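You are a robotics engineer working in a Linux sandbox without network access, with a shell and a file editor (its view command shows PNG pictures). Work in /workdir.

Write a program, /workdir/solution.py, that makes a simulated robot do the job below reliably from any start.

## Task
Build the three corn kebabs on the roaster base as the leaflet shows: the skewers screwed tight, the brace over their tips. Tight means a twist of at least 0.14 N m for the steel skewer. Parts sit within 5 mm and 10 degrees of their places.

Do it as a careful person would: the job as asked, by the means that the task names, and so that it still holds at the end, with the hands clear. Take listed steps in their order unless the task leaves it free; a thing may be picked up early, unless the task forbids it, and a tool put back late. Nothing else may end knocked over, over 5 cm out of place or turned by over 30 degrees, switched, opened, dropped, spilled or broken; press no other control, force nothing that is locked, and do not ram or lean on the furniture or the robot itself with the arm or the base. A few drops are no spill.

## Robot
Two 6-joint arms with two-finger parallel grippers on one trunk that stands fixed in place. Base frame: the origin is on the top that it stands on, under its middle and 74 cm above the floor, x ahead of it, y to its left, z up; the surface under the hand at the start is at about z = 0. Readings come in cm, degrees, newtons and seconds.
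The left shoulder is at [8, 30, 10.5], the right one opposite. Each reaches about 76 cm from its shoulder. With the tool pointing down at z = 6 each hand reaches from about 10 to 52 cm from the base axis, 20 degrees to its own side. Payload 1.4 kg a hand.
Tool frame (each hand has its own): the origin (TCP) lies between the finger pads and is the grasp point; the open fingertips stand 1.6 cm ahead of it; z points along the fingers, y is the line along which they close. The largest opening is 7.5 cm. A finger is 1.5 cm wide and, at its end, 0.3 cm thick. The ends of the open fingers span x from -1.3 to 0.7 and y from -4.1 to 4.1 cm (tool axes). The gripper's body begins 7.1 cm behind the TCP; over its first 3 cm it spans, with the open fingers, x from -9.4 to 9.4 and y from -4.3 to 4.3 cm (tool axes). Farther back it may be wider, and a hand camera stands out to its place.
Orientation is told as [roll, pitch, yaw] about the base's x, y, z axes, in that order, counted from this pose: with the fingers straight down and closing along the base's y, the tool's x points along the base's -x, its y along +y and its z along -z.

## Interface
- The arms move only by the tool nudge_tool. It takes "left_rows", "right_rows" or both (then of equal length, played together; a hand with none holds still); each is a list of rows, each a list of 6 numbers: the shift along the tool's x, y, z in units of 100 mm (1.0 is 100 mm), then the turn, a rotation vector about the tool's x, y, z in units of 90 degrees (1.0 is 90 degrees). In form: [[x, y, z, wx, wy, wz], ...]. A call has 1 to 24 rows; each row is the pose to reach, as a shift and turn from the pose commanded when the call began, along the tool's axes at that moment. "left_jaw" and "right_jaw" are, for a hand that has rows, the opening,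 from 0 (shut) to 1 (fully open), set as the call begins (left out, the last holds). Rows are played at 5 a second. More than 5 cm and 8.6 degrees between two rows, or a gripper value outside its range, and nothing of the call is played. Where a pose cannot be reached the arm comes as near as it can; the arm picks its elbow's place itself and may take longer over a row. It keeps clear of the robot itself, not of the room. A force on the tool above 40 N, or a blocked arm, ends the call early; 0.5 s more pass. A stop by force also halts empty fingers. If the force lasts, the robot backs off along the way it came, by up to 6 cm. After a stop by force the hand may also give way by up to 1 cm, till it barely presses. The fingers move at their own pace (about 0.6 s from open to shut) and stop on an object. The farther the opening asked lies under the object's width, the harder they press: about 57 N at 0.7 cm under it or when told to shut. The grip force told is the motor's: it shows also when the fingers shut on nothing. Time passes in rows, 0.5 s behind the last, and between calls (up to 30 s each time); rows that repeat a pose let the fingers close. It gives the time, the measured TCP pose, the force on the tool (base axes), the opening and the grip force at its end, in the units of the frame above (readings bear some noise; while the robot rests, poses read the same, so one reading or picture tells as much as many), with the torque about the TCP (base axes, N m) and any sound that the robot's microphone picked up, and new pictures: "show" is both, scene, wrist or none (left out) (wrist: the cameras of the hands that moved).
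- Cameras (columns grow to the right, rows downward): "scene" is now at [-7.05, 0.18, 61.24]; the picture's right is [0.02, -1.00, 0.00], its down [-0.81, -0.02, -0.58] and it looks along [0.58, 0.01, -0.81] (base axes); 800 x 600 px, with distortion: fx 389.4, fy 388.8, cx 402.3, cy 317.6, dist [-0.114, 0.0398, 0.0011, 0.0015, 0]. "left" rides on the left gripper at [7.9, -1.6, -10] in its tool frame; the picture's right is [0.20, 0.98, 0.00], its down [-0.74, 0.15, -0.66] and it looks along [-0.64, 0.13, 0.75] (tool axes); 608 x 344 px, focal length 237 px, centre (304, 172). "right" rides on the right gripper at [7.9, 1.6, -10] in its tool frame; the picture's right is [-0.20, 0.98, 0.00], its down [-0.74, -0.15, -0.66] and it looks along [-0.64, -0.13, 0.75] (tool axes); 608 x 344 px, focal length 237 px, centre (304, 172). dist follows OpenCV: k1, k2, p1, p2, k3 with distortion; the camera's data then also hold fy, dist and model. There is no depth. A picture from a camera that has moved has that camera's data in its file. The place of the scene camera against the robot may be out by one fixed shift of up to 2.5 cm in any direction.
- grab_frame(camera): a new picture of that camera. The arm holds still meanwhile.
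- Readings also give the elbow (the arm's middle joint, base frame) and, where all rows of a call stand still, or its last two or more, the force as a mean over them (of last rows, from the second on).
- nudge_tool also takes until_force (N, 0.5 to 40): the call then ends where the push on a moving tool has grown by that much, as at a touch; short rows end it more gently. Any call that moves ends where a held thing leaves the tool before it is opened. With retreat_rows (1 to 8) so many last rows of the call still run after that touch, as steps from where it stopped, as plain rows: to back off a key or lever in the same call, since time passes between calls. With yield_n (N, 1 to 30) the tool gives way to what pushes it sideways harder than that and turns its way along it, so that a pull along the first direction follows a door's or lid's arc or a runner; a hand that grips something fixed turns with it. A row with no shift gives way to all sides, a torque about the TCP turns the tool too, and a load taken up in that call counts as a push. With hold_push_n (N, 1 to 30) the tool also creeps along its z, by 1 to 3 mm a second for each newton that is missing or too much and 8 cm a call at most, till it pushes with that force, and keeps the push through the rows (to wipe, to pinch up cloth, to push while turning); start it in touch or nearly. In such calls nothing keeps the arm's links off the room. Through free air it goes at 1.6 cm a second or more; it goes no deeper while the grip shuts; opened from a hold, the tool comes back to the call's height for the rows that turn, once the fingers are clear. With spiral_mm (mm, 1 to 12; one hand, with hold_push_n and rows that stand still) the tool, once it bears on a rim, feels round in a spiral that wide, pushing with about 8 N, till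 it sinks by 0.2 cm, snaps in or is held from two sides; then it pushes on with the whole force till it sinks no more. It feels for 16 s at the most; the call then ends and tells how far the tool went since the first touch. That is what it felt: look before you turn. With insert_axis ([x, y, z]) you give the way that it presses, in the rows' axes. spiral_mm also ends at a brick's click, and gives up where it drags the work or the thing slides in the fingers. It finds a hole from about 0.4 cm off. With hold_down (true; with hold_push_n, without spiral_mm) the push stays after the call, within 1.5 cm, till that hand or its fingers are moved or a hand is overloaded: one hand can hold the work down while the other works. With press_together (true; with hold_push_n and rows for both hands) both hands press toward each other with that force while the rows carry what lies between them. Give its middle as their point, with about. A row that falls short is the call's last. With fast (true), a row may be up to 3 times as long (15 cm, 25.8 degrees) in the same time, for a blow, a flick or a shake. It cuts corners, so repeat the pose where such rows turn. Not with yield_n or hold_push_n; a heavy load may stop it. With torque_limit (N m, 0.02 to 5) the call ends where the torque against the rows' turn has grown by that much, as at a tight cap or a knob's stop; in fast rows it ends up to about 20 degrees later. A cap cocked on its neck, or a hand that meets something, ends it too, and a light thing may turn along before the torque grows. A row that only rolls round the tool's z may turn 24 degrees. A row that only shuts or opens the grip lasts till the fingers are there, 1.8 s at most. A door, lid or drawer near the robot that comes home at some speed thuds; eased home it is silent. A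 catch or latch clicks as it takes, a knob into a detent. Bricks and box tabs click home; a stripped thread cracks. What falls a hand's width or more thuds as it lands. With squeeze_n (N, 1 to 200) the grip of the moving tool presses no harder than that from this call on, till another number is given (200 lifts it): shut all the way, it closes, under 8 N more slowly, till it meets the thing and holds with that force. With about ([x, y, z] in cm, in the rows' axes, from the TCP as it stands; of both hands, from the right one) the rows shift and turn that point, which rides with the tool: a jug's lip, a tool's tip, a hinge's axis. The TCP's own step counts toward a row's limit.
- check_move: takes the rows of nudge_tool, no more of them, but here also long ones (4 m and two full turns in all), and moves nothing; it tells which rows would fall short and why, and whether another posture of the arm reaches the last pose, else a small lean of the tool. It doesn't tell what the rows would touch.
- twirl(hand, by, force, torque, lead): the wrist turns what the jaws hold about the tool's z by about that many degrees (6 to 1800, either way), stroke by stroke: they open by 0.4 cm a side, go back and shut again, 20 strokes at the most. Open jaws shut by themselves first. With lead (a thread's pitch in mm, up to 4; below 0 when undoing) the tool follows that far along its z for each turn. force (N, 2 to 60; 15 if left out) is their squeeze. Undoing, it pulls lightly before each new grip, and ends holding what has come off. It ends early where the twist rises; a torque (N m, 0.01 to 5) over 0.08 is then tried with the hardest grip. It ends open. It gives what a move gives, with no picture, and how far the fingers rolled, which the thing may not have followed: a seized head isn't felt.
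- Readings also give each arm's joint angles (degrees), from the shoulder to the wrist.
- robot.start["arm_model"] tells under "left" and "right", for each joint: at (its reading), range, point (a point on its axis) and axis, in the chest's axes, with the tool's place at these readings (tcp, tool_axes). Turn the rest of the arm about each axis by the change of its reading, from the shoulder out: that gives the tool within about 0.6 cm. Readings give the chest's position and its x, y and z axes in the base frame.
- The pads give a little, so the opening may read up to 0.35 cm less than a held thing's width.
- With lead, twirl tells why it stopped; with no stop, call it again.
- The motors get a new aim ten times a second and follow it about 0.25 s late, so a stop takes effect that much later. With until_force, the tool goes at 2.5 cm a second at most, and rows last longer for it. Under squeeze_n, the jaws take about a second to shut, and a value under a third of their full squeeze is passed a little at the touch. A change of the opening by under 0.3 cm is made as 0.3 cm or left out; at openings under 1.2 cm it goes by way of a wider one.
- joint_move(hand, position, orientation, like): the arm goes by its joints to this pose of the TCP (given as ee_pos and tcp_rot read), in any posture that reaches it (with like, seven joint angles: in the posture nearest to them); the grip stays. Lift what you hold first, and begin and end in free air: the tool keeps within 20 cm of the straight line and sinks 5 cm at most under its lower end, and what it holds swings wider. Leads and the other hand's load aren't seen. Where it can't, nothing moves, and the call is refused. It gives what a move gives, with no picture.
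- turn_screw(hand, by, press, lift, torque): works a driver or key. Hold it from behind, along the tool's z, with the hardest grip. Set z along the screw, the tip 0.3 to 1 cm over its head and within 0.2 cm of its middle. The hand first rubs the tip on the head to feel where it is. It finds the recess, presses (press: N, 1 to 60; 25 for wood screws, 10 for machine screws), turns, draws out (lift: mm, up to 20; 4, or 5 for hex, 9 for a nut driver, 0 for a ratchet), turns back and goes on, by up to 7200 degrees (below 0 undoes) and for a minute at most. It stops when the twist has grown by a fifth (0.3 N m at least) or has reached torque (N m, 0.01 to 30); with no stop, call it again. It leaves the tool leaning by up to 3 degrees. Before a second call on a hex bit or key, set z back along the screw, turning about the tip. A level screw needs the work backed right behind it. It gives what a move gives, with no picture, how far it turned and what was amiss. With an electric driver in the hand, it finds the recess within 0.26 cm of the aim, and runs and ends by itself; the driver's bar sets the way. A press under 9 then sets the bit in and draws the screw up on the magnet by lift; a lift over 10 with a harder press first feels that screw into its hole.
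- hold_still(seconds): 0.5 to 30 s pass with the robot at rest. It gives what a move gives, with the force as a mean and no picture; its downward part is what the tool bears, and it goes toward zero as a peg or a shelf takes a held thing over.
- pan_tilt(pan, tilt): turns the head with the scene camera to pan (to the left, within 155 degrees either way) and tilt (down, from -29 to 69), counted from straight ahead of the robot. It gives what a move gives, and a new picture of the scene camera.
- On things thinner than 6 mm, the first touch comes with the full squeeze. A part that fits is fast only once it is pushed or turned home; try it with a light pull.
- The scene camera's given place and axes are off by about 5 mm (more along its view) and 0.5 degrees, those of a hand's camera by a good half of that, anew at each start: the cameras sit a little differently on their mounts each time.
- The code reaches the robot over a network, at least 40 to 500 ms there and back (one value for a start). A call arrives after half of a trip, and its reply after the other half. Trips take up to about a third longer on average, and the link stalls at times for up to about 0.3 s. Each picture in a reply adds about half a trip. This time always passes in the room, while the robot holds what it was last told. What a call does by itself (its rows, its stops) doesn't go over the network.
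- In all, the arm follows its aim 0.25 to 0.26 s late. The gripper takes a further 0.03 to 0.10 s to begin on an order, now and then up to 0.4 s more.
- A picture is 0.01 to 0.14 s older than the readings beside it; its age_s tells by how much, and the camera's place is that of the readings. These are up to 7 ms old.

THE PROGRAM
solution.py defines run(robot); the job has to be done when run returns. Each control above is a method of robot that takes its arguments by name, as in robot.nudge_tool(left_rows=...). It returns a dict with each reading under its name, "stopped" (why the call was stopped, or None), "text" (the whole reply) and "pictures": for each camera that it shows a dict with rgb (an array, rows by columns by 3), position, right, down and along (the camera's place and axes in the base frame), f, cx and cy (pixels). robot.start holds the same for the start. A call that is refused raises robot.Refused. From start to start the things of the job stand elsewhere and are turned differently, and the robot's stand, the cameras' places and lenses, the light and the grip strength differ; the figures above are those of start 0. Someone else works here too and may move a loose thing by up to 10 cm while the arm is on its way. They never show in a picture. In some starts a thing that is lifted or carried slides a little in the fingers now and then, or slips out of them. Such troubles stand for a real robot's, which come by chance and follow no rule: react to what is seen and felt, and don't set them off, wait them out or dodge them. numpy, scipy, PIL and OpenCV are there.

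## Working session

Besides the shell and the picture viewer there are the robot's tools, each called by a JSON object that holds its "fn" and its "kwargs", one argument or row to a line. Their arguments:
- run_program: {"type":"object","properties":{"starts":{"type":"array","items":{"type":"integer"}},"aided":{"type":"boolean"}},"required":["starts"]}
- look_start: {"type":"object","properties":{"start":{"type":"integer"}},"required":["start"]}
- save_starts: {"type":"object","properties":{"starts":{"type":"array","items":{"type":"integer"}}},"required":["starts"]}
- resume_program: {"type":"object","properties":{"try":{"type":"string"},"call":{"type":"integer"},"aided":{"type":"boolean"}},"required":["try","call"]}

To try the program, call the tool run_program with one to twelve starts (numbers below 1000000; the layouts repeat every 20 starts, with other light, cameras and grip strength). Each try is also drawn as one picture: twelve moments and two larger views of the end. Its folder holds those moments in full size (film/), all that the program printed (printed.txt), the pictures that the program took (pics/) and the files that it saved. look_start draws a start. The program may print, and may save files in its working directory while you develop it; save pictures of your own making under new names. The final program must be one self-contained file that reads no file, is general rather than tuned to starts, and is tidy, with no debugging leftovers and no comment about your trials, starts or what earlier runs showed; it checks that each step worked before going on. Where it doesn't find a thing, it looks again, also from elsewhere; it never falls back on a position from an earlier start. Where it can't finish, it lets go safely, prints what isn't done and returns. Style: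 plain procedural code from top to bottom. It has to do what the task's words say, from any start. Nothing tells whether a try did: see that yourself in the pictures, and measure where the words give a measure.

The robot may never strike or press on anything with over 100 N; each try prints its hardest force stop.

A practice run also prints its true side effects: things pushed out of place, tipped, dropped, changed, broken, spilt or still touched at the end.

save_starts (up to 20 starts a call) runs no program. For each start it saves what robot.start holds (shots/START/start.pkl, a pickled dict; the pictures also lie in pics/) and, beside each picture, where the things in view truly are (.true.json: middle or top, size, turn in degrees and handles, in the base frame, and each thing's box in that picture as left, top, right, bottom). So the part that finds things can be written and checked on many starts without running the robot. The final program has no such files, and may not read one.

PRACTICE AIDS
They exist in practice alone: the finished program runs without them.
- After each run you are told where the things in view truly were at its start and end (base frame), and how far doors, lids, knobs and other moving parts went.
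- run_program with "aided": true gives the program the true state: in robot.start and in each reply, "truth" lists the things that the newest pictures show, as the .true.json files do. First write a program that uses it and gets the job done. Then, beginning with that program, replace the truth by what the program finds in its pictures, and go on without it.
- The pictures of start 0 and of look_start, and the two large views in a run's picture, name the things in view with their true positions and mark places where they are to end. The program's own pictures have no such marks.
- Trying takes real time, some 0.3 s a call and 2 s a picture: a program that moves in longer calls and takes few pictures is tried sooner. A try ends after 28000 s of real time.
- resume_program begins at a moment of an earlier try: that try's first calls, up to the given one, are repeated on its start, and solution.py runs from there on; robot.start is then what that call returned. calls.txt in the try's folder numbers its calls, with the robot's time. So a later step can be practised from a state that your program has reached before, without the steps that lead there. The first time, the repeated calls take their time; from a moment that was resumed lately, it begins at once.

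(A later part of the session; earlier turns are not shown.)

```bash
cd /workdir && for k in 1 12; do echo "== $k"; grep -E "^(take|TROUBLE|put down|DROP|mount|stock|  #)|MOVED|no way" runs/021_start$k/out.txt | sed 's/  */ /g' | cut -c1-190; done
```

```text
== 1
take skewer right [43.84 -8.79 1.26 0.64 0.15 0. ] pitch 44 n 71 t 119.0
mount skewer 0 [41.22 7.3 2.33] low 1.351 n 84
DROP skewer [43.72 -4.71 4.47 -0.75 -2.77 0.92]
TROUBLE dropped n 87 t 171.6
put down skewer [20. 8. 0. 0. 0. 39.65] n 87
 #94 t185 nudge_tool r [21.12, 9.51, 11.22] F[0.1, -2.0, 2.9] T[-0.14, 0.08, 0.03] w0.29 g53 stopped in row 16 (right hand): the arm was blocked; the commanded pose is now the measured one s
 #95 t187 nudge_tool r [20.88, 9.28, 10.51] F[0.7, -0.4, -1.2] T[0.01, 0.01, -0.02] w1.57 g0 stops so far: 1
 no way out
 #96 t189 nudge_tool r [20.95, 9.31, 15.36] F[-0.1, 1.0, -0.2] T[0.03, -0.03, 0.0] w1.57 g0 stops so far: 1
 #104 t194 nudge_tool r [19.63, 8.72, 17.87] F[-1.1, 1.0, -0.5] T[-0.01, 0.0, -0.01] w1.57 g0 stops so far: 1
 #105 t199 nudge_tool r [29.91, -34.01, 20.52] F[-1.0, 1.3, -1.4] T[0.01, 0.01, -0.02] w1.57 g0 stops so far: 1
 #106 t200 joint_move r [29.8, -34.11, 20.15] F[2.5, 1.0, 1.3] T[-0.02, 0.05, -0.01] w1.57 g0 stops so far: 1
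 #108 t203 nudge_tool l [22.78, 41.9, 16.32] F[0.7, 0.3, 0.9] T[0.01, -0.01, 0.01] w7.51 g0 stops so far: 1
 #110 t205 nudge_tool l [37.53, 47.72, 20.04] F[-1.9, -1.0, -2.2] T[0.01, 0.02, -0.04] w7.51 g0 stops so far: 1
 #112 t208 nudge_tool l [31.09, 37.79, 17.48] F[-1.2, 0.8, -1.3] T[0.01, -0.08, -0.05] w7.51 g0 stops so far: 1
 #114 t212 nudge_tool l [19.93, 32.28, 12.84] F[0.3, 0.6, 0.1] T[0.02, -0.03, 0.03] w7.51 g0 stops so far: 1
 #116 t215 nudge_tool l [27.2, 31.32, 16.36] F[-1.3, -0.4, -1.0] T[0.0, -0.02, 0.0] w7.51 g0 stops so far: 1
 #118 t218 nudge_tool l [40.59, 32.08, 20.32] F[-1.0, -0.9, -2.0] T[0.02, 0.0, -0.02] w7.51 g0 stops so far: 1
 #120 t221 nudge_tool l [42.0, 25.01, 20.83] F[0.6, -0.4, 1.3] T[-0.01, -0.02, 0.02] w7.51 g0 stops so far: 1
 #122 t226 nudge_tool l [30.91, 25.65, 16.83] F[0.3, 0.2, 0.3] T[0.04, 0.0, 0.02] w7.51 g0 stops so far: 1
 #124 t230 nudge_tool l [44.73, 15.48, 21.89] F[-3.1, 0.8, -2.4] T[0.03, -0.04, -0.01] w7.51 g0 stops so far: 1
 #126 t233 nudge_tool l [30.28, 15.37, 26.41] F[2.2, -0.8, 1.5] T[-0.03, -0.01, -0.02] w7.51 g0 stops so far: 1
 #128 t236 nudge_tool l [37.04, 2.44, 21.5] F[-1.2, 0.9, -1.0] T[0.02, 0.05, -0.03] w7.51 g0 stops so far: 1
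 #130 t240 nudge_tool l [28.45, 5.25, 19.08] F[-0.3, -1.3, -0.7] T[0.02, 0.01, 0.0] w7.51 g0 stops so far: 1
 #132 t244 nudge_tool l [25.37, 17.95, 14.79] F[1.7, 0.2, 0.1] T[-0.02, 0.02, -0.01] w7.51 g0 stops so far: 1
 #134 t248 nudge_tool l [18.82, 17.46, 13.07] F[0.3, -0.5, 0.3] T[-0.04, -0.03, 0.02] w7.51 g0 stops so far: 1
 #136 t252 nudge_tool l [29.63, 34.17, 20.17] F[-0.6, -0.6, -0.7] T[-0.01, 0.02, -0.04] w7.51 g0 stops so far: 1
 #137 t253 joint_move l [29.69, 34.23, 20.19] F[0.7, 0.4, 1.3] T[0.0, 0.03, 0.03] w7.51 g0 stops so far: 1
 #138 t256 nudge_tool r [24.25, -44.79, 17.57] F[-0.9, 1.1, -0.4] T[-0.02, 0.01, 0.0] w7.51 g0 stops so far: 1
 #140 t259 nudge_tool r [33.92, -48.53, 19.5] F[-0.6, 0.6, -0.6] T[-0.02, 0.03, -0.05] w7.51 g0 stops so far: 1
 #142 t264 nudge_tool r [30.78, -38.85, 16.95] F[1.8, 0.3, 1.1] T[-0.01, 0.03, -0.01] w7.51 g0 stops so far: 1
 #146 t269 nudge_tool r [19.41, -33.94, 10.97] F[0.6, -1.0, -0.5] T[-0.03, 0.04, 0.0] w7.51 g0 stops so far: 1
 #149 t272 nudge_tool r [28.73, -31.73, 16.91] F[0.3, -0.1, -0.3] T[-0.05, 0.0, 0.01] w7.51 g0 stops so far: 1
 #151 t275 nudge_tool r [39.48, -29.69, 19.92] F[-2.7, -1.1, -3.5] T[0.04, 0.03, 0.01] w7.51 g0 stops so far: 1
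 #153 t277 nudge_tool r [41.33, -23.13, 20.06] F[-1.8, -1.7, -2.1] T[0.02, -0.01, 0.01] w7.51 g0 stops so far: 1
 #155 t283 nudge_tool r [28.23, -26.55, 16.42] F[1.2, 0.1, 0.1] T[-0.03, -0.02, 0.0] w7.51 g0 stops so far: 1
 #157 t287 nudge_tool r [42.18, -12.25, 20.1] F[-1.7, -0.3, -0.9] T[0.01, -0.01, 0.01] w7.51 g0 stops so far: 1
 #159 t290 nudge_tool r [33.5, -16.01, 24.26] F[0.4, -0.2, 0.2] T[0.04, -0.01, 0.01] w7.51 g0 stops so far: 1
 #161 t292 nudge_tool r [32.43, -2.05, 22.92] F[-0.4, -0.4, -0.8] T[0.02, 0.01, 0.03] w7.51 g0 stops so far: 1
 #163 t296 nudge_tool r [27.64, -6.58, 17.55] F[0.3, 0.0, -0.1] T[0.0, 0.0, -0.01] w7.51 g0 stops so far: 1
 #165 t302 nudge_tool r [25.09, -18.04, 13.76] F[0.5, 0.8, -0.3] T[0.02, -0.02, 0.03] w7.51 g0 stops so far: 1
 #167 t306 nudge_tool r [20.48, -16.81, 12.93] F[0.3, -0.4, 0.2] T[-0.04, -0.01, 0.0] w7.51 g0 stops so far: 1
 #169 t309 nudge_tool r [29.59, -34.27, 20.11] F[-0.3, 0.6, -0.3] T[0.01, 0.03, -0.06] w7.51 g0 stops so far: 1
 #170 t311 joint_move r [29.67, -34.17, 20.11] F[-0.1, 0.2, 1.2] T[0.0, -0.01, 0.03] w7.51 g0 stops so far: 1
 BASE MOVED
stock skewer [-0. 0.06 -0.13 0.84 -0.69 0. ] 0.352 [ 33.08 11.07 0.08 0. 0. -17.93]
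take skewer left [20.66 6.21 0.18 0.24 -0.42 0. ] pitch 44 n 171 t 310.6
 #176 t328 nudge_tool l [20.11, 8.56, 16.98] F[1.3, -0.4, 1.1] T[0.03, 0.01, 0.04] w1.42 g0 stops so far: 1
 #177 t329 nudge_tool l [19.0, 8.56, 13.77] F[0.1, 0.3, 0.3] T[0.03, -0.01, -0.06] w1.42 g0 stops so far: 1
 #178 t331 nudge_tool l [18.06, 8.42, 10.54] F[0.2, -0.4, 1.4] T[0.04, 0.0, 0.01] w1.42 g0 stops so far: 1
 #180 t334 nudge_tool l [19.4, 6.05, 6.95] F[-0.8, 0.0, 0.4] T[-0.02, 0.01, 0.01] w1.42 g0 stops so far: 1
 #181 t335 nudge_tool l [19.58, 5.78, 6.38] F[0.1, 0.1, 0.4] T[0.02, 0.01, -0.01] w1.42 g0 stops so far: 1
 #182 t336 nudge_tool l [19.66, 5.71, 6.38] F[-0.9, 1.0, -1.8] T[-0.03, -0.05, 0.04] w1.42 g0 stops so far: 1
 #183 t339 nudge_tool l [19.69, 5.62, 6.47] F[-0.8, 0.4, -0.1] T[-0.02, -0.04, -0.03] w0.41 g53 stops so far: 1
 #185 t342 nudge_tool l [19.56, 6.0, 8.87] F[-1.2, 1.5, -2.6] T[0.02, 0.01, 0.01] w0.41 g53 stops so far: 1
mount skewer 0 [38.03 9.47 2.33] low 1.351 n 186
 #194 t348 nudge_tool l [25.68, 4.01, 12.21] F[-1.3, 1.4, -1.3] T[0.01, 0.01, -0.01] w0.41 g53 stops so far: 1
 #195 t350 nudge_tool l [36.96, 9.4, 11.03] F[-2.2, 0.8, -1.2] T[-0.02, -0.02, 0.03] w0.41 g53 stops so far: 1
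 #198 t354 nudge_tool l [36.82, 9.78, 8.55] F[1.0, -0.5, 0.9] T[0.03, 0.07, 0.05] w0.41 g53 stops so far: 1
 #199 t355 nudge_tool l [37.04, 9.68, 8.71] F[-0.5, 0.8, -0.2] T[0.06, 0.01, -0.04] w0.41 g53 stops so far: 1
 #200 t356 nudge_tool l [37.3, 9.64, 8.82] F[1.9, -1.0, -0.5] T[0.06, 0.02, -0.01] w0.41 g53 stops so far: 1
 #201 t358 nudge_tool l [37.05, 9.6, 8.75] F[-1.3, 0.5, -1.5] T[0.03, 0.01, 0.02] w0.41 g53 stops so far: 1
 #202 t359 nudge_tool l [37.29, 9.56, 8.97] F[0.0, -0.4, 0.2] T[0.04, 0.03, 0.03] w0.41 g53 stops so far: 1
 #205 t363 nudge_tool l [37.35, 9.32, 7.72] F[-0.3, 1.2, 3.6] T[0.09, 0.14, 0.01] w0.41 g53 stops so far: 1
 #207 t365 nudge_tool l [37.23, 9.47, 7.48] F[-0.3, -0.5, 0.3] T[0.0, 0.04, 0.05] w1.59 g0 stops so far: 1
 #209 t368 nudge_tool l [34.97, 11.63, 11.48] F[-0.1, -0.2, -1.0] T[-0.03, 0.0, 0.02] w1.59 g0 stops so far: 1
take skewer right [ 44.17 -16.5 1.35 0.93 -0.26 0. ] pitch 44 n 209 t 367.9
 #210 t371 nudge_tool l [29.81, 34.18, 20.31] F[0.2, -0.4, -0.1] T[-0.03, 0.03, -0.01] w1.59 g0 stops so far: 1
 #211 t372 joint_move l [29.75, 34.15, 20.15] F[0.9, -0.3, 0.7] T[0.01, 0.03, 0.03] w1.59 g0 stops so far: 1
 #216 t376 nudge_tool r [36.47, -20.06, 14.4] F[1.8, 1.9, 0.5] T[0.01, 0.03, 0.0] w1.42 g0 stops so far: 1
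 #217 t378 nudge_tool r [40.68, -17.91, 10.13] F[-0.6, 0.3, -0.4] T[0.01, 0.01, 0.01] w1.42 g0 stops so far: 1
 #219 t381 nudge_tool r [43.0, -17.16, 6.41] F[-0.4, 0.3, -0.9] T[0.02, 0.03, -0.02] w1.42 g0 stops so far: 1
 #220 t382 nudge_tool r [43.56, -16.88, 6.14] F[2.5, -0.1, 0.3] T[-0.01, 0.03, 0.04] w1.42 g0 stops so far: 1
 #221 t384 nudge_tool r [43.88, -17.08, 6.26] F[1.3, 0.5, 0.8] T[-0.05, 0.02, -0.03] w1.42 g0 stops so far: 1
 #222 t385 nudge_tool r [43.77, -17.03, 6.51] F[0.1, 0.2, -0.9] T[0.02, -0.04, 0.04] w1.42 g0 stops so far: 1
 #223 t387 nudge_tool r [43.75, -16.96, 6.64] F[-0.3, -0.7, 0.5] T[0.04, -0.02, 0.01] w0.41 g53 stops so far: 1
 #225 t390 nudge_tool r [43.38, -17.12, 8.67] F[-0.2, -0.2, -1.7] T[-0.02, 0.03, 0.03] w0.41 g53 stops so far: 1
mount skewer 1 [31.99 16.15 2.33] low 1.351 n 226
 #227 t395 nudge_tool r [30.7, 8.17, 11.35] F[-1.4, -1.0, -1.0] T[0.01, -0.05, 0.04] w0.41 g52 stops so far: 1
DROP skewer [29.1 8.84 5.97 21.59 3.06 45.83]
 #228 t396 nudge_tool r [26.3, 12.85, 11.86] F[1.0, 1.0, 1.1] T[0.01, 0.06, 0.04] w1.91 g0 stops so far: 1
 #229 t398 nudge_tool r [26.27, 12.86, 11.83] F[0.8, -0.2, 0.1] T[-0.02, 0.02, -0.01] w0.00 g39 stops so far: 1
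TROUBLE dropped n 229 t 398.2
 #230 t400 nudge_tool r [26.22, 12.82, 11.66] F[0.6, 0.2, 0.2] T[-0.05, 0.02, -0.03] w0.99 g0 stops so far: 1
 #231 t402 nudge_tool r [26.34, 12.77, 16.49] F[0.8, 0.3, 1.4] T[0.03, -0.01, 0.0] w0.99 g0 stops so far: 1
 #232 t406 nudge_tool r [29.67, -34.1, 20.19] F[0.4, 0.0, 0.5] T[0.0, -0.02, 0.02] w0.99 g0 stops so far: 1
 #233 t407 joint_move r [29.68, -34.12, 20.19] F[-0.7, 1.2, -1.3] T[-0.01, 0.01, 0.0] w0.99 g0 stops so far: 1
 #235 t410 nudge_tool l [25.59, 44.76, 17.69] F[-0.5, -1.0, -0.6] T[0.01, -0.03, 0.02] w7.48 g0 stops so far: 1
 #237 t412 nudge_tool l [35.93, 50.05, 20.17] F[-1.3, 0.3, -1.7] T[0.03, 0.01, 0.03] w7.48 g0 stops so far: 1
 #239 t416 nudge_tool l [30.7, 39.55, 17.98] F[0.8, 1.5, 0.7] T[0.02, 0.02, 0.01] w7.48 g0 stops so far: 1
 #241 t420 nudge_tool l [22.16, 35.25, 12.05] F[1.0, -0.4, 1.1] T[0.05, 0.05, 0.01] w7.48 g0 stops so far: 1
 #243 t423 nudge_tool l [29.31, 29.41, 15.54] F[-0.4, 0.3, -0.8] T[0.01, 0.01, 0.01] w7.48 g0 stops so far: 1
 #245 t426 nudge_tool l [40.12, 31.23, 19.69] F[-0.5, -0.5, -0.5] T[0.04, 0.03, 0.04] w7.48 g0 stops so far: 1
 #247 t429 nudge_tool l [41.17, 18.59, 20.84] F[1.9, -0.4, 1.6] T[-0.03, 0.07, -0.01] w7.48 g0 stops so far: 1
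 #249 t434 nudge_tool l [31.32, 24.0, 18.29] F[0.2, 0.0, 1.9] T[0.01, 0.03, -0.03] w7.48 g0 stops so far: 1
 #251 t438 nudge_tool l [40.95, 9.05, 22.79] F[-2.3, 0.7, -1.7] T[0.01, -0.04, -0.01] w7.48 g0 stops so far: 1
 #253 t440 nudge_tool l [30.83, 14.16, 26.84] F[1.5, 0.2, 2.3] T[0.0, 0.0, 0.0] w7.48 g0 stops so far: 1
 #255 t443 nudge_tool l [38.77, -0.97, 20.28] F[-0.9, 2.1, -0.3] T[0.0, 0.01, -0.04] w7.48 g0 stops so far: 1
 #257 t447 nudge_tool l [29.38, 4.36, 16.41] F[-1.8, 0.7, -0.3] T[-0.01, -0.04, 0.06] w7.48 g0 stops so far: 1
 #259 t452 nudge_tool l [25.81, 17.39, 16.62] F[-0.6, 1.5, -1.0] T[-0.07, 0.02, -0.08] w7.48 g0 stops so far: 1
 #261 t457 nudge_tool l [17.77, 16.67, 12.18] F[0.9, -0.4, 0.5] T[-0.02, 0.03, 0.05] w7.48 g0 stops so far: 1
 #263 t461 nudge_tool l [29.96, 34.21, 20.43] F[-1.5, -1.0, -1.8] T[0.03, -0.06, -0.02] w7.48 g0 stops so far: 1
 #264 t462 joint_move l [29.81, 34.21, 20.18] F[1.5, -1.2, 0.6] T[0.0, 0.02, 0.02] w7.48 g0 stops so far: 1
 #265 t464 nudge_tool r [27.43, -43.65, 16.12] F[0.1, 0.8, -0.6] T[-0.03, 0.0, 0.01] w7.48 g0 stops so far: 1
 #267 t467 nudge_tool r [32.92, -48.69, 20.23] F[-1.6, 1.0, 0.2] T[-0.02, 0.02, 0.01] w7.48 g0 stops so far: 1
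 #269 t471 nudge_tool r [29.29, -38.51, 15.83] F[0.9, -0.7, 1.3] T[0.0, -0.02, 0.0] w7.48 g0 stops so far: 1
 #271 t476 nudge_tool r [21.89, -34.0, 11.65] F[0.7, 0.4, -1.3] T[-0.02, 0.0, -0.01] w7.48 g0 stops so far: 1
 #273 t478 nudge_tool r [30.13, -28.03, 16.35] F[-0.4, -0.4, 0.3] T[0.02, -0.04, 0.0] w7.48 g0 stops so far: 1
 #275 t481 nudge_tool r [39.01, -31.36, 22.25] F[-2.2, -0.8, -1.1] T[0.01, 0.01, -0.04] w7.48 g0 stops so far: 1
 #277 t484 nudge_tool r [40.91, -23.75, 20.52] F[-0.1, 0.0, -0.4] T[0.06, 0.01, -0.02] w7.48 g0 stops so far: 1
 #279 t490 nudge_tool r [31.08, -24.67, 16.26] F[-0.6, 0.7, -0.2] T[-0.01, -0.04, -0.05] w7.48 g0 stops so far: 1
 #281 t493 nudge_tool r [44.02, -14.03, 20.77] F[2.2, 0.1, 1.6] T[-0.04, 0.06, 0.03] w7.48 g0 stops so far: 1
 #283 t496 nudge_tool r [29.64, -12.2, 25.44] F[0.0, -0.3, -1.1] T[0.05, -0.02, 0.05] w7.48 g0 stops so far: 1
 #285 t499 nudge_tool r [36.29, -1.86, 20.34] F[-1.2, -1.5, -1.2] T[-0.03, 0.07, 0.04] w7.48 g0 stops so far: 1
 #287 t502 nudge_tool r [28.89, -7.6, 18.46] F[-1.9, -1.1, -1.6] T[0.05, 0.0, -0.02] w7.48 g0 stops so far: 1
 #289 t507 nudge_tool r [25.72, -16.74, 16.73] F[0.3, 0.2, 1.1] T[0.02, -0.04, -0.04] w7.48 g0 stops so far: 1
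 #291 t511 nudge_tool r [19.22, -17.04, 13.85] F[0.3, 0.6, 0.1] T[-0.04, 0.01, -0.04] w7.48 g0 stops so far: 1
 #293 t515 nudge_tool r [29.91, -33.96, 20.48] F[1.5, 1.0, 0.3] T[-0.03, 0.05, -0.04] w7.48 g0 stops so far: 1
 #294 t516 joint_move r [29.79, -34.12, 20.21] F[0.4, 0.8, 0.0] T[0.0, 0.05, -0.01] w7.48 g0 stops so far: 1
stock skewer [-0.07 0.12 -0.01 1.46 -1.84 0. ] 0.587 [ 33.08 11.07 0.08 0. 0. -17.93]
take skewer right [ 44.72 -24.42 1.26 0.51 0.24 0. ] pitch 44 n 294 t 516.3
 #295 t540 nudge_tool r [41.24, -25.06, 10.13] F[-0.1, 0.1, 1.0] T[0.0, 0.06, -0.03] w1.39 g0 stops so far: 1
 #297 t543 nudge_tool r [43.69, -24.63, 6.53] F[-0.6, -0.8, 0.7] T[-0.01, 0.07, 0.01] w1.39 g0 stops so far: 1
 #298 t544 nudge_tool r [44.03, -24.43, 5.86] F[-2.5, -0.2, -0.1] T[0.0, 0.0, 0.0] w1.39 g0 stops so far: 1
 #299 t546 nudge_tool r [44.29, -24.44, 6.24] F[1.1, 0.0, -0.8] T[0.01, -0.02, -0.03] w1.39 g0 stops so far: 1
 #300 t548 nudge_tool r [44.28, -24.46, 6.25] F[-0.6, 0.1, 0.8] T[-0.02, -0.04, 0.01] w0.38 g53 stops so far: 1
 #302 t551 nudge_tool r [43.81, -24.49, 8.63] F[0.2, -0.4, -0.8] T[-0.01, -0.02, 0.01] w0.38 g53 stops so far: 1
mount skewer 1 [31.99 16.15 2.33] low 1.351 n 303
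 #304 t555 nudge_tool r [40.5, -4.94, 13.17] F[-1.1, -0.5, -0.8] T[-0.03, 0.04, 0.02] w0.38 g53 stops so far: 1
 #305 t558 nudge_tool r [29.26, 12.5, 11.68] F[-1.2, -1.9, -1.3] T[0.02, 0.01, 0.0] w0.38 g52 stops so far: 1
 #306 t560 nudge_tool r [31.56, 15.14, 10.03] F[-0.2, 1.6, -1.4] T[-0.01, -0.02, -0.06] w0.38 g54 stops so far: 1
 #309 t563 nudge_tool r [31.62, 15.12, 7.83] F[-1.4, -0.2, -1.1] T[0.0, 0.0, 0.02] w0.38 g53 stops so far: 1
 #310 t564 nudge_tool r [31.91, 15.28, 7.97] F[-0.2, -1.5, -1.1] T[-0.04, 0.0, 0.04] w0.38 g53 stops so far: 1
 #311 t566 nudge_tool r [31.95, 15.3, 8.16] F[2.9, 3.6, -0.8] T[0.02, -0.01, -0.03] w0.38 g53 stops so far: 1
 #312 t567 nudge_tool r [31.79, 15.39, 8.06] F[0.9, 0.7, -0.3] T[-0.02, 0.0, 0.02] w0.38 g53 stops so far: 1
 #315 t570 nudge_tool r [31.51, 15.04, 7.86] F[1.7, 2.7, -1.9] T[-0.03, -0.01, -0.03] w0.38 g53 stops so far: 1
 #316 t571 nudge_tool r [31.36, 15.16, 8.25] F[-2.0, -3.8, -2.5] T[0.03, -0.02, 0.03] w0.38 g53 stops so far: 1
 #317 t572 nudge_tool r [31.63, 15.19, 8.34] F[0.9, 1.3, 0.1] T[-0.13, 0.03, 0.01] w0.38 g53 stops so far: 1
 #320 t576 nudge_tool r [31.71, 15.51, 7.71] F[-0.3, 0.9, 4.3] T[-0.14, 0.04, 0.01] w0.38 g53 stops so far: 1
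 #321 t578 nudge_tool r [31.38, 14.9, 8.5] F[-0.8, -0.9, -2.1] T[0.0, -0.02, 0.0] w0.38 g53 stops so far: 1
 #324 t581 nudge_tool r [31.25, 14.92, 7.84] F[2.2, 0.8, 0.3] T[-0.04, 0.03, 0.0] w0.38 g53 stops so far: 1
 #325 t583 nudge_tool r [31.32, 14.95, 7.88] F[-0.1, -1.0, -1.1] T[0.04, 0.03, -0.02] w0.38 g53 stops so far: 1
 #326 t584 nudge_tool r [31.3, 15.03, 7.92] F[-1.0, -2.4, -1.7] T[0.05, -0.03, 0.0] w0.38 g54 stops so far: 1
 #327 t585 nudge_tool r [31.22, 15.05, 8.28] F[-0.3, 0.9, -0.8] T[0.01, -0.03, 0.02] w0.38 g53 stops so far: 1
 #328 t586 nudge_tool r [31.34, 14.99, 8.26] F[0.3, 0.8, -0.8] T[-0.01, -0.01, 0.02] w0.38 g53 stops so far: 1
< truncated lines 147-577 >
...e_tool l [43.55, 19.09, 20.78] F[-0.9, 0.7, -0.4] T[-0.01, 0.04, -0.07] w7.49 g0 stops so far: 4, the hardest at 58 N
 #407 t524 nudge_tool l [31.82, 27.83, 17.09] F[1.3, -1.1, 0.7] T[0.02, -0.01, 0.03] w7.49 g0 stops so far: 4, the hardest at 58 N
 #409 t527 nudge_tool l [43.46, 12.21, 21.25] F[-1.2, 0.5, -1.2] T[0.03, 0.01, -0.03] w7.49 g0 stops so far: 4, the hardest at 58 N
 #411 t529 nudge_tool l [33.81, 16.16, 25.6] F[0.8, 0.5, 0.8] T[-0.02, -0.03, -0.02] w7.49 g0 stops so far: 4, the hardest at 58 N
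 #413 t531 nudge_tool l [36.57, 2.67, 19.28] F[-1.1, 2.1, -1.9] T[-0.03, -0.02, 0.0] w7.49 g0 stops so far: 4, the hardest at 58 N
 #415 t534 nudge_tool l [28.95, 7.23, 17.67] F[0.8, -0.4, 1.1] T[0.03, 0.03, 0.01] w7.49 g0 stops so far: 4, the hardest at 58 N
 #417 t538 nudge_tool l [27.79, 15.0, 15.96] F[1.5, -2.2, 1.7] T[0.02, 0.02, -0.02] w7.49 g0 stops so far: 4, the hardest at 58 N
 #419 t542 nudge_tool l [17.14, 16.67, 11.56] F[1.5, -0.8, 0.2] T[-0.02, 0.02, 0.04] w7.49 g0 stops so far: 4, the hardest at 58 N
 #421 t545 nudge_tool l [29.72, 34.21, 20.22] F[-1.6, -0.3, -2.1] T[-0.02, 0.0, 0.03] w7.49 g0 stops so far: 4, the hardest at 58 N
 #422 t546 joint_move l [29.7, 34.14, 20.18] F[-0.3, 0.3, 0.1] T[0.02, 0.02, 0.02] w7.49 g0 stops so far: 4, the hardest at 58 N
 #423 t548 nudge_tool r [28.34, -44.36, 15.19] F[-0.4, 1.2, -1.0] T[0.01, 0.0, 0.01] w7.49 g0 stops so far: 4, the hardest at 58 N
 #425 t550 nudge_tool r [34.27, -45.42, 20.51] F[-0.1, -0.7, 0.0] T[0.02, -0.04, 0.02] w7.49 g0 stops so far: 4, the hardest at 58 N
 #427 t553 nudge_tool r [31.04, -39.48, 16.3] F[0.2, -1.2, 1.0] T[0.04, -0.01, 0.01] w7.49 g0 stops so far: 4, the hardest at 58 N
 #429 t556 nudge_tool r [23.81, -32.99, 11.72] F[0.6, -1.1, 2.1] T[0.0, 0.03, 0.0] w7.49 g0 stops so far: 4, the hardest at 58 N
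 #431 t559 nudge_tool r [27.99, -28.43, 17.24] F[-0.9, -0.7, -1.7] T[0.02, -0.01, 0.0] w7.49 g0 stops so far: 4, the hardest at 58 N
 #433 t560 nudge_tool r [39.15, -25.59, 19.01] F[2.3, -0.9, 1.0] T[0.03, 0.04, 0.0] w7.49 g0 stops so far: 4, the hardest at 58 N
 #435 t562 nudge_tool r [41.26, -19.1, 22.32] F[-3.2, -0.9, -3.5] T[0.03, 0.0, 0.03] w7.49 g0 stops so far: 4, the hardest at 58 N
 #437 t565 nudge_tool r [30.47, -28.13, 17.08] F[0.5, 0.2, 0.4] T[0.02, -0.02, 0.0] w7.49 g0 stops so far: 4, the hardest at 58 N
 #439 t568 nudge_tool r [44.07, -13.52, 21.03] F[-1.2, -1.1, -1.4] T[0.03, 0.01, 0.01] w7.49 g0 stops so far: 4, the hardest at 58 N
 #441 t570 nudge_tool r [32.4, -16.23, 26.51] F[0.0, -0.2, -0.3] T[0.05, -0.01, -0.04] w7.49 g0 stops so far: 4, the hardest at 58 N
 #443 t572 nudge_tool r [33.6, -4.19, 19.27] F[-1.0, -1.6, -1.1] T[0.02, 0.03, 0.02] w7.49 g0 stops so far: 4, the hardest at 58 N
 #445 t575 nudge_tool r [27.82, -8.31, 19.43] F[1.0, 0.8, 0.4] T[0.0, -0.06, -0.03] w7.49 g0 stops so far: 4, the hardest at 58 N
 #447 t578 nudge_tool r [25.68, -16.68, 15.29] F[0.7, 0.4, 0.2] T[0.03, 0.03, 0.02] w7.49 g0 stops so far: 4, the hardest at 58 N
 #449 t581 nudge_tool r [17.58, -18.01, 12.38] F[0.5, 0.2, 0.7] T[-0.01, 0.02, -0.02] w7.49 g0 stops so far: 4, the hardest at 58 N
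 #451 t585 nudge_tool r [29.83, -34.07, 20.19] F[1.2, 0.0, 0.9] T[0.0, 0.03, -0.02] w7.49 g0 stops so far: 4, the hardest at 58 N
 #452 t586 joint_move r [29.79, -34.11, 20.19] F[-1.1, 0.0, -0.2] T[0.01, 0.0, -0.01] w7.49 g0 stops so far: 4, the hardest at 58 N
stock skewer [-0.08 -0.07 -0.06 0.71 0.59 0. ] 0.449 [ 36.52 -3.78 -0.05 0. 0. -11.99]
take skewer right [ 41.35 -25.81 2.55 -94.56 -1.21 0. ] pitch 55 n 467 t 585.8
 #468 t610 nudge_tool r [36.56, -25.94, 7.51] F[1.5, -0.3, 0.4] T[0.02, 0.02, -0.01] w1.44 g0 stops so far: 4, the hardest at 58 N
 #470 t612 nudge_tool r [36.69, -25.97, 3.57] F[0.3, -0.2, 0.3] T[0.03, 0.04, 0.02] w1.44 g0 stops so far: 4, the hardest at 58 N
 #471 t613 nudge_tool r [36.73, -25.97, 2.83] F[0.2, 0.3, -0.2] T[0.0, 0.04, 0.03] w1.44 g0 stops so far: 4, the hardest at 58 N
 #472 t614 nudge_tool r [36.72, -25.94, 2.82] F[-0.1, -0.2, 0.2] T[0.0, 0.0, -0.01] w1.44 g0 stops so far: 4, the hardest at 58 N
 #473 t614 nudge_tool r [36.93, -25.91, 2.95] F[-0.3, 0.1, 0.2] T[-0.02, 0.02, -0.07] w1.44 g0 stops so far: 4, the hardest at 58 N
 #474 t617 nudge_tool r [36.94, -25.87, 2.96] F[0.4, -0.4, 0.0] T[0.0, -0.03, 0.04] w0.38 g57 stops so far: 4, the hardest at 58 N
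 #476 t619 nudge_tool r [36.42, -25.9, 5.42] F[-0.5, 0.2, -1.5] T[-0.01, 0.03, 0.01] w0.38 g57 stops so far: 4, the hardest at 58 N
put down skewer [ 20. -6. 0. 0. 0. -60.26] n 477
 #478 t621 nudge_tool r [32.74, -20.2, 12.79] F[0.9, -0.6, -2.0] T[0.01, 0.0, -0.04] w0.38 g57 stops so far: 4, the hardest at 58 N
 #479 t626 nudge_tool r [20.4, -7.06, 8.41] F[1.3, -0.7, -0.1] T[-0.03, -0.04, 0.02] w0.38 g57 stops so far: 4, the hardest at 58 N
 #481 t628 nudge_tool r [20.52, -7.04, 4.91] F[0.1, -0.4, 2.5] T[-0.33, -0.15, -0.01] w0.38 g57 stops so far: 4, the hardest at 58 N
 #482 t629 nudge_tool r [20.46, -7.0, 4.97] F[-0.4, -1.9, 2.5] T[-0.37, -0.2, -0.14] w0.38 g57 stops so far: 4, the hardest at 58 N
 #483 t630 nudge_tool r [20.55, -6.91, 4.97] F[1.2, -1.6, 3.2] T[-0.45, -0.25, -0.04] w0.38 g57 stops so far: 4, the hardest at 58 N
 #484 t631 nudge_tool r [20.59, -6.88, 4.99] F[1.0, -2.9, 8.5] T[-1.02, -0.57, -0.13] w0.38 g57 stops so far: 4, the hardest at 58 N
 #485 t633 nudge_tool r [20.56, -6.88, 5.04] F[-0.4, -0.2, 0.2] T[0.0, -0.02, 0.03] w1.56 g0 stops so far: 4, the hardest at 58 N
 #486 t634 nudge_tool r [22.1, -9.51, 8.5] F[-1.0, 0.6, -1.4] T[0.05, -0.03, -0.02] w1.56 g0 stops so far: 4, the hardest at 58 N
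take skewer right [ 20.05 -5.96 -0. 0.1 -0.37 -60.26] pitch 44 n 488 t 634.5
 #498 t637 nudge_tool r [24.82, -11.6, 13.03] F[0.7, 0.2, -0.9] T[-0.04, -0.05, 0.04] w1.56 g0 stops so far: 4, the hardest at 58 N
 #499 t642 nudge_tool r [18.73, -12.58, 10.5] F[-0.1, 0.3, -0.5] T[0.0, 0.03, 0.0] w1.56 g0 stops so far: 4, the hardest at 58 N
 #500 t643 nudge_tool r [18.62, -9.12, 8.85] F[1.1, 0.6, 0.2] T[0.0, 0.02, -0.02] w1.56 g0 stops so far: 4, the hardest at 58 N
 #502 t645 nudge_tool r [19.89, -6.99, 5.28] F[-0.1, 0.6, -0.4] T[-0.02, -0.02, 0.02] w1.56 g0 stops so far: 4, the hardest at 58 N
 #503 t646 nudge_tool r [20.1, -6.53, 4.74] F[-0.6, -1.3, -0.3] T[-0.04, 0.01, -0.01] w1.56 g0 stops so far: 4, the hardest at 58 N
 #504 t647 nudge_tool r [20.19, -6.6, 4.76] F[-0.5, -2.2, -1.9] T[0.04, -0.01, 0.05] w1.56 g0 stops so far: 4, the hardest at 58 N
 #505 t649 nudge_tool r [20.27, -6.63, 4.73] F[-0.5, -1.0, -0.8] T[0.06, -0.04, 0.02] w0.42 g57 stops so far: 4, the hardest at 58 N
 #507 t651 nudge_tool r [20.11, -6.9, 7.28] F[0.6, 1.2, -1.7] T[0.07, -0.02, -0.01] w0.42 g57 stops so far: 4, the hardest at 58 N
mount skewer 2 [33.04 -7.65 2.2 ] low 1.221 n 508
 #514 t653 nudge_tool r [21.9, -7.15, 8.2] F[-1.4, -0.4, -0.8] T[0.03, 0.02, -0.01] w0.42 g57 stops so far: 4, the hardest at 58 N
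DROP skewer [ 21.71 -6.63 3.5 0.95 1.64 -59.52]
 #515 t654 nudge_tool r [25.03, -7.63, 10.05] F[-2.5, -1.0, -1.8] T[0.03, -0.03, -0.06] w1.90 g0 stops so far: 4, the hardest at 58 N
 #516 t656 nudge_tool r [24.94, -7.39, 10.28] F[-1.2, 0.0, -1.1] T[0.03, -0.03, 0.0] w0.15 g57 stops so far: 4, the hardest at 58 N
TROUBLE dropped n 516 t 656.1
 #517 t657 nudge_tool r [24.95, -7.39, 10.28] F[-0.7, -0.6, -0.2] T[0.03, 0.03, 0.01] w1.18 g0 stops so far: 4, the hardest at 58 N
 #518 t659 nudge_tool r [25.08, -7.62, 14.79] F[-1.0, -0.5, -1.8] T[0.0, 0.02, 0.0] w1.18 g0 stops so far: 4, the hardest at 58 N
 #519 t662 nudge_tool r [29.65, -34.23, 20.15] F[-1.5, 0.3, -1.6] T[-0.01, -0.05, 0.03] w1.18 g0 stops so far: 4, the hardest at 58 N
 #520 t663 joint_move r [29.67, -34.2, 20.13] F[-1.2, 0.8, -1.5] T[-0.01, 0.01, 0.04] w1.18 g0 stops so far: 4, the hardest at 58 N
 #522 t665 nudge_tool l [23.44, 41.83, 15.16] F[1.3, -0.8, 0.8] T[-0.03, 0.01, 0.0] w7.49 g0 stops so far: 4, the hardest at 58 N
 #524 t667 nudge_tool l [36.44, 48.46, 20.36] F[0.8, 1.1, 0.8] T[-0.04, 0.05, 0.05] w7.49 g0 stops so far: 4, the hardest at 58 N
 #526 t670 nudge_tool l [30.64, 41.31, 16.76] F[0.0, 0.5, 0.0] T[0.01, -0.04, 0.03] w7.49 g0 stops so far: 4, the hardest at 58 N
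 #528 t673 nudge_tool l [24.02, 35.75, 11.94] F[0.2, 0.9, 1.1] T[0.01, -0.01, 0.0] w7.49 g0 stops so far: 4, the hardest at 58 N
 #530 t675 nudge_tool l [26.99, 30.51, 15.97] F[0.6, -0.1, -0.6] T[0.01, -0.05, -0.06] w7.49 g0 stops so far: 4, the hardest at 58 N
 #532 t676 nudge_tool l [37.68, 25.97, 20.55] F[-1.1, -0.2, -1.5] T[0.01, 0.03, -0.01] w7.49 g0 stops so far: 4, the hardest at 58 N
 #534 t678 nudge_tool l [43.7, 22.14, 20.78] F[-3.1, 0.6, -2.1] T[-0.01, -0.01, 0.01] w7.49 g0 stops so far: 4, the hardest at 58 N
 #536 t682 nudge_tool l [32.45, 25.88, 17.3] F[0.8, -0.5, 0.0] T[0.03, 0.01, -0.01] w7.49 g0 stops so far: 4, the hardest at 58 N
 #538 t684 nudge_tool l [45.0, 12.57, 20.65] F[-1.9, 0.5, -2.4] T[0.01, -0.02, 0.04] w7.49 g0 stops so far: 4, the hardest at 58 N
 #540 t686 nudge_tool l [30.4, 17.31, 25.66] F[1.3, -0.7, 1.6] T[-0.01, 0.03, -0.02] w7.49 g0 stops so far: 4, the hardest at 58 N
 #542 t688 nudge_tool l [34.99, 0.9, 20.68] F[0.4, -1.1, 0.9] T[0.02, 0.03, -0.03] w7.49 g0 stops so far: 4, the hardest at 58 N
 #544 t690 nudge_tool l [28.02, 6.99, 20.89] F[1.2, -1.2, -0.1] T[-0.04, -0.02, 0.02] w7.49 g0 stops so far: 4, the hardest at 58 N
 #546 t694 nudge_tool l [26.95, 15.07, 15.78] F[1.1, -0.4, 0.0] T[-0.01, 0.03, -0.01] w7.49 g0 stops so far: 4, the hardest at 58 N
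 #548 t698 nudge_tool l [15.17, 17.46, 12.99] F[1.0, 0.0, -0.5] T[-0.01, -0.03, 0.05] w7.49 g0 stops so far: 4, the hardest at 58 N
 #550 t701 nudge_tool l [29.69, 34.13, 20.25] F[1.2, -0.2, 1.2] T[0.0, 0.0, 0.03] w7.49 g0 stops so far: 4, the hardest at 58 N
 #551 t701 joint_move l [29.69, 34.14, 20.19] F[-0.6, -0.4, -0.6] T[-0.01, -0.04, 0.02] w7.49 g0 stops so far: 4, the hardest at 58 N
 #552 t704 nudge_tool r [27.48, -42.11, 15.71] F[-1.6, 0.6, -0.3] T[0.04, -0.01, -0.01] w7.45 g0 stops so far: 4, the hardest at 58 N
 #554 t705 nudge_tool r [35.21, -51.07, 19.42] F[-0.6, 0.3, -1.2] T[0.0, -0.01, -0.01] w7.45 g0 stops so far: 4, the hardest at 58 N
 #556 t708 nudge_tool r [31.43, -40.35, 17.54] F[-1.0, 0.4, -1.5] T[0.0, 0.02, 0.02] w7.45 g0 stops so far: 4, the hardest at 58 N
 #558 t711 nudge_tool r [22.71, -33.88, 11.81] F[0.2, 0.1, 1.5] T[-0.05, -0.02, -0.05] w7.45 g0 stops so far: 4, the hardest at 58 N
 #560 t713 nudge_tool r [26.98, -29.61, 14.47] F[1.3, -0.6, -0.5] T[0.0, -0.03, 0.02] w7.45 g0 stops so far: 4, the hardest at 58 N
 #562 t716 nudge_tool r [39.35, -31.04, 20.29] F[-0.8, 0.0, -0.4] T[0.06, 0.02, -0.03] w7.45 g0 stops so far: 4, the hardest at 58 N
 #564 t719 nudge_tool r [41.91, -18.29, 21.66] F[-2.6, -0.3, -1.2] T[0.02, 0.02, 0.02] w7.45 g0 stops so far: 4, the hardest at 58 N
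 #566 t723 nudge_tool r [34.11, -26.63, 17.09] F[0.9, 0.2, 0.3] T[-0.01, 0.01, -0.02] w7.45 g0 stops so far: 4, the hardest at 58 N
 #568 t726 nudge_tool r [42.84, -12.41, 20.01] F[1.9, 1.1, 2.0] T[0.01, 0.05, 0.0] w7.45 g0 stops so far: 4, the hardest at 58 N
 #570 t728 nudge_tool r [33.43, -18.7, 26.32] F[1.2, 0.1, 2.6] T[0.0, -0.03, 0.02] w7.45 g0 stops so far: 4, the hardest at 58 N
 #572 t730 nudge_tool r [36.94, -1.29, 20.26] F[-2.2, -2.9, -2.3] T[0.01, 0.02, -0.03] w7.45 g0 stops so far: 4, the hardest at 58 N
 #574 t732 nudge_tool r [29.55, -5.64, 18.05] F[1.7, 0.7, 0.1] T[-0.01, 0.01, -0.04] w7.45 g0 stops so far: 4, the hardest at 58 N
 #576 t737 nudge_tool r [27.26, -16.56, 14.59] F[1.1, 0.7, 0.4] T[-0.02, -0.04, -0.01] w7.45 g0 stops so far: 4, the hardest at 58 N
 #578 t741 nudge_tool r [17.71, -15.88, 13.28] F[0.2, 0.7, 0.1] T[0.01, 0.01, -0.04] w7.45 g0 stops so far: 4, the hardest at 58 N
 #580 t744 nudge_tool r [29.83, -33.97, 20.18] F[-0.7, 1.2, -0.6] T[-0.02, 0.03, 0.0] w7.45 g0 stops so far: 4, the hardest at 58 N
 #581 t745 joint_move r [29.73, -34.1, 20.15] F[-0.4, 0.4, 0.1] T[-0.02, -0.01, 0.0] w7.45 g0 stops so far: 4, the hardest at 58 N
stock skewer [-0.04 -0.06 -0.16 0.38 0.3 0. ] 0.434 [ 36.52 -3.78 -0.05 0. 0. -11.99]
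take skewer right [24. -8.42 -0.16 0.04 -0.61 0. ] pitch 44 n 582 t 744.8
 #591 t758 nudge_tool r [24.92, -16.23, 10.73] F[1.1, -0.3, 1.8] T[-0.01, 0.02, 0.0] w1.37 g0 stops so far: 4, the hardest at 58 N
 #592 t760 nudge_tool r [22.09, -11.38, 8.77] F[0.5, 0.2, 1.1] T[-0.02, 0.01, -0.03] w1.37 g0 stops so far: 4, the hardest at 58 N
 #594 t762 nudge_tool r [23.8, -9.24, 5.07] F[-0.3, -0.3, 0.3] T[-0.02, 0.01, -0.01] w1.37 g0 stops so far: 4, the hardest at 58 N
 #595 t763 nudge_tool r [24.06, -8.84, 4.49] F[-0.4, -1.1, 0.4] T[-0.02, 0.03, 0.0] w1.37 g0 stops so far: 4, the hardest at 58 N
 #596 t765 nudge_tool r [24.14, -8.88, 4.49] F[0.2, 1.4, 1.9] T[-0.05, 0.02, 0.0] w0.38 g57 stops so far: 4, the hardest at 58 N
 #598 t767 nudge_tool r [23.89, -9.13, 7.14] F[-0.1, -0.4, -1.6] T[0.0, 0.0, -0.01] w0.38 g57 stops so far: 4, the hardest at 58 N
mount skewer 2 [33.04 -7.65 2.2 ] low 1.221 n 599
 #603 t770 nudge_tool r [28.99, -5.45, 10.37] F[-1.2, -0.5, -2.2] T[0.05, -0.05, -0.03] w0.38 g57 stops so far: 4, the hardest at 58 N
 #604 t771 nudge_tool r [32.55, -8.42, 9.27] F[0.1, 0.8, -1.1] T[0.01, 0.02, 0.03] w0.38 g57 stops so far: 4, the hardest at 58 N
 #607 t774 nudge_tool r [32.5, -8.62, 6.82] F[-0.6, -0.3, 0.7] T[-0.01, 0.03, -0.02] w0.38 g57 stops so far: 4, the hardest at 58 N
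 #608 t774 nudge_tool r [32.68, -8.58, 6.84] F[-0.8, -0.8, -2.1] T[-0.01, -0.06, -0.06] w0.38 g57 stops so far: 4, the hardest at 58 N
 #609 t775 nudge_tool r [32.79, -8.37, 7.1] F[-0.8, -0.2, -1.6] T[-0.02, 0.0, 0.0] w0.38 g58 stops so far: 4, the hardest at 58 N
 #612 t776 nudge_tool r [32.58, -8.42, 6.82] F[1.2, 0.9, -0.4] T[-0.03, 0.01, 0.02] w0.38 g57 stops so far: 4, the hardest at 58 N
 #613 t777 nudge_tool r [32.65, -8.43, 7.03] F[1.7, 1.7, -0.3] T[-0.08, 0.01, 0.01] w0.38 g57 stops so far: 4, the hardest at 58 N
 #614 t778 nudge_tool r [32.73, -8.25, 7.3] F[1.3, -0.6, -1.0] T[0.02, -0.02, 0.04] w0.38 g57 stops so far: 4, the hardest at 58 N
 #617 t780 nudge_tool r [32.96, -8.08, 5.98] F[1.3, 1.1, 1.5] T[-0.22, 0.19, 0.03] w0.38 g57 stops so far: 4, the hardest at 58 N
 #619 t782 nudge_tool r [32.76, -8.28, 5.61] F[-0.7, 0.0, 0.1] T[0.0, 0.0, -0.01] w1.60 g0 stops so far: 4, the hardest at 58 N
 #621 t784 nudge_tool r [30.55, -10.12, 9.82] F[-1.2, -0.7, -1.1] T[0.04, -0.01, -0.01] w1.60 g0 stops so far: 4, the hardest at 58 N
 #622 t785 nudge_tool r [30.54, -10.11, 9.83] F[0.0, 0.3, 0.0] T[0.01, -0.04, 0.0] w2.58 g0 stops so far: 4, the hardest at 58 N
 #623 t787 nudge_tool r [30.48, -10.15, 14.38] F[-1.2, -1.7, -1.4] T[0.01, -0.03, 0.02] w2.58 g0 stops so far: 4, the hardest at 58 N
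 #624 t790 nudge_tool r [29.83, -34.23, 20.07] F[0.7, -0.3, -0.2] T[0.02, 0.0, 0.02] w2.58 g0 stops so far: 4, the hardest at 58 N
 #625 t790 joint_move r [29.79, -34.18, 20.16] F[0.0, 0.5, 0.8] T[-0.03, -0.02, 0.0] w2.58 g0 stops so far: 4, the hardest at 58 N
```

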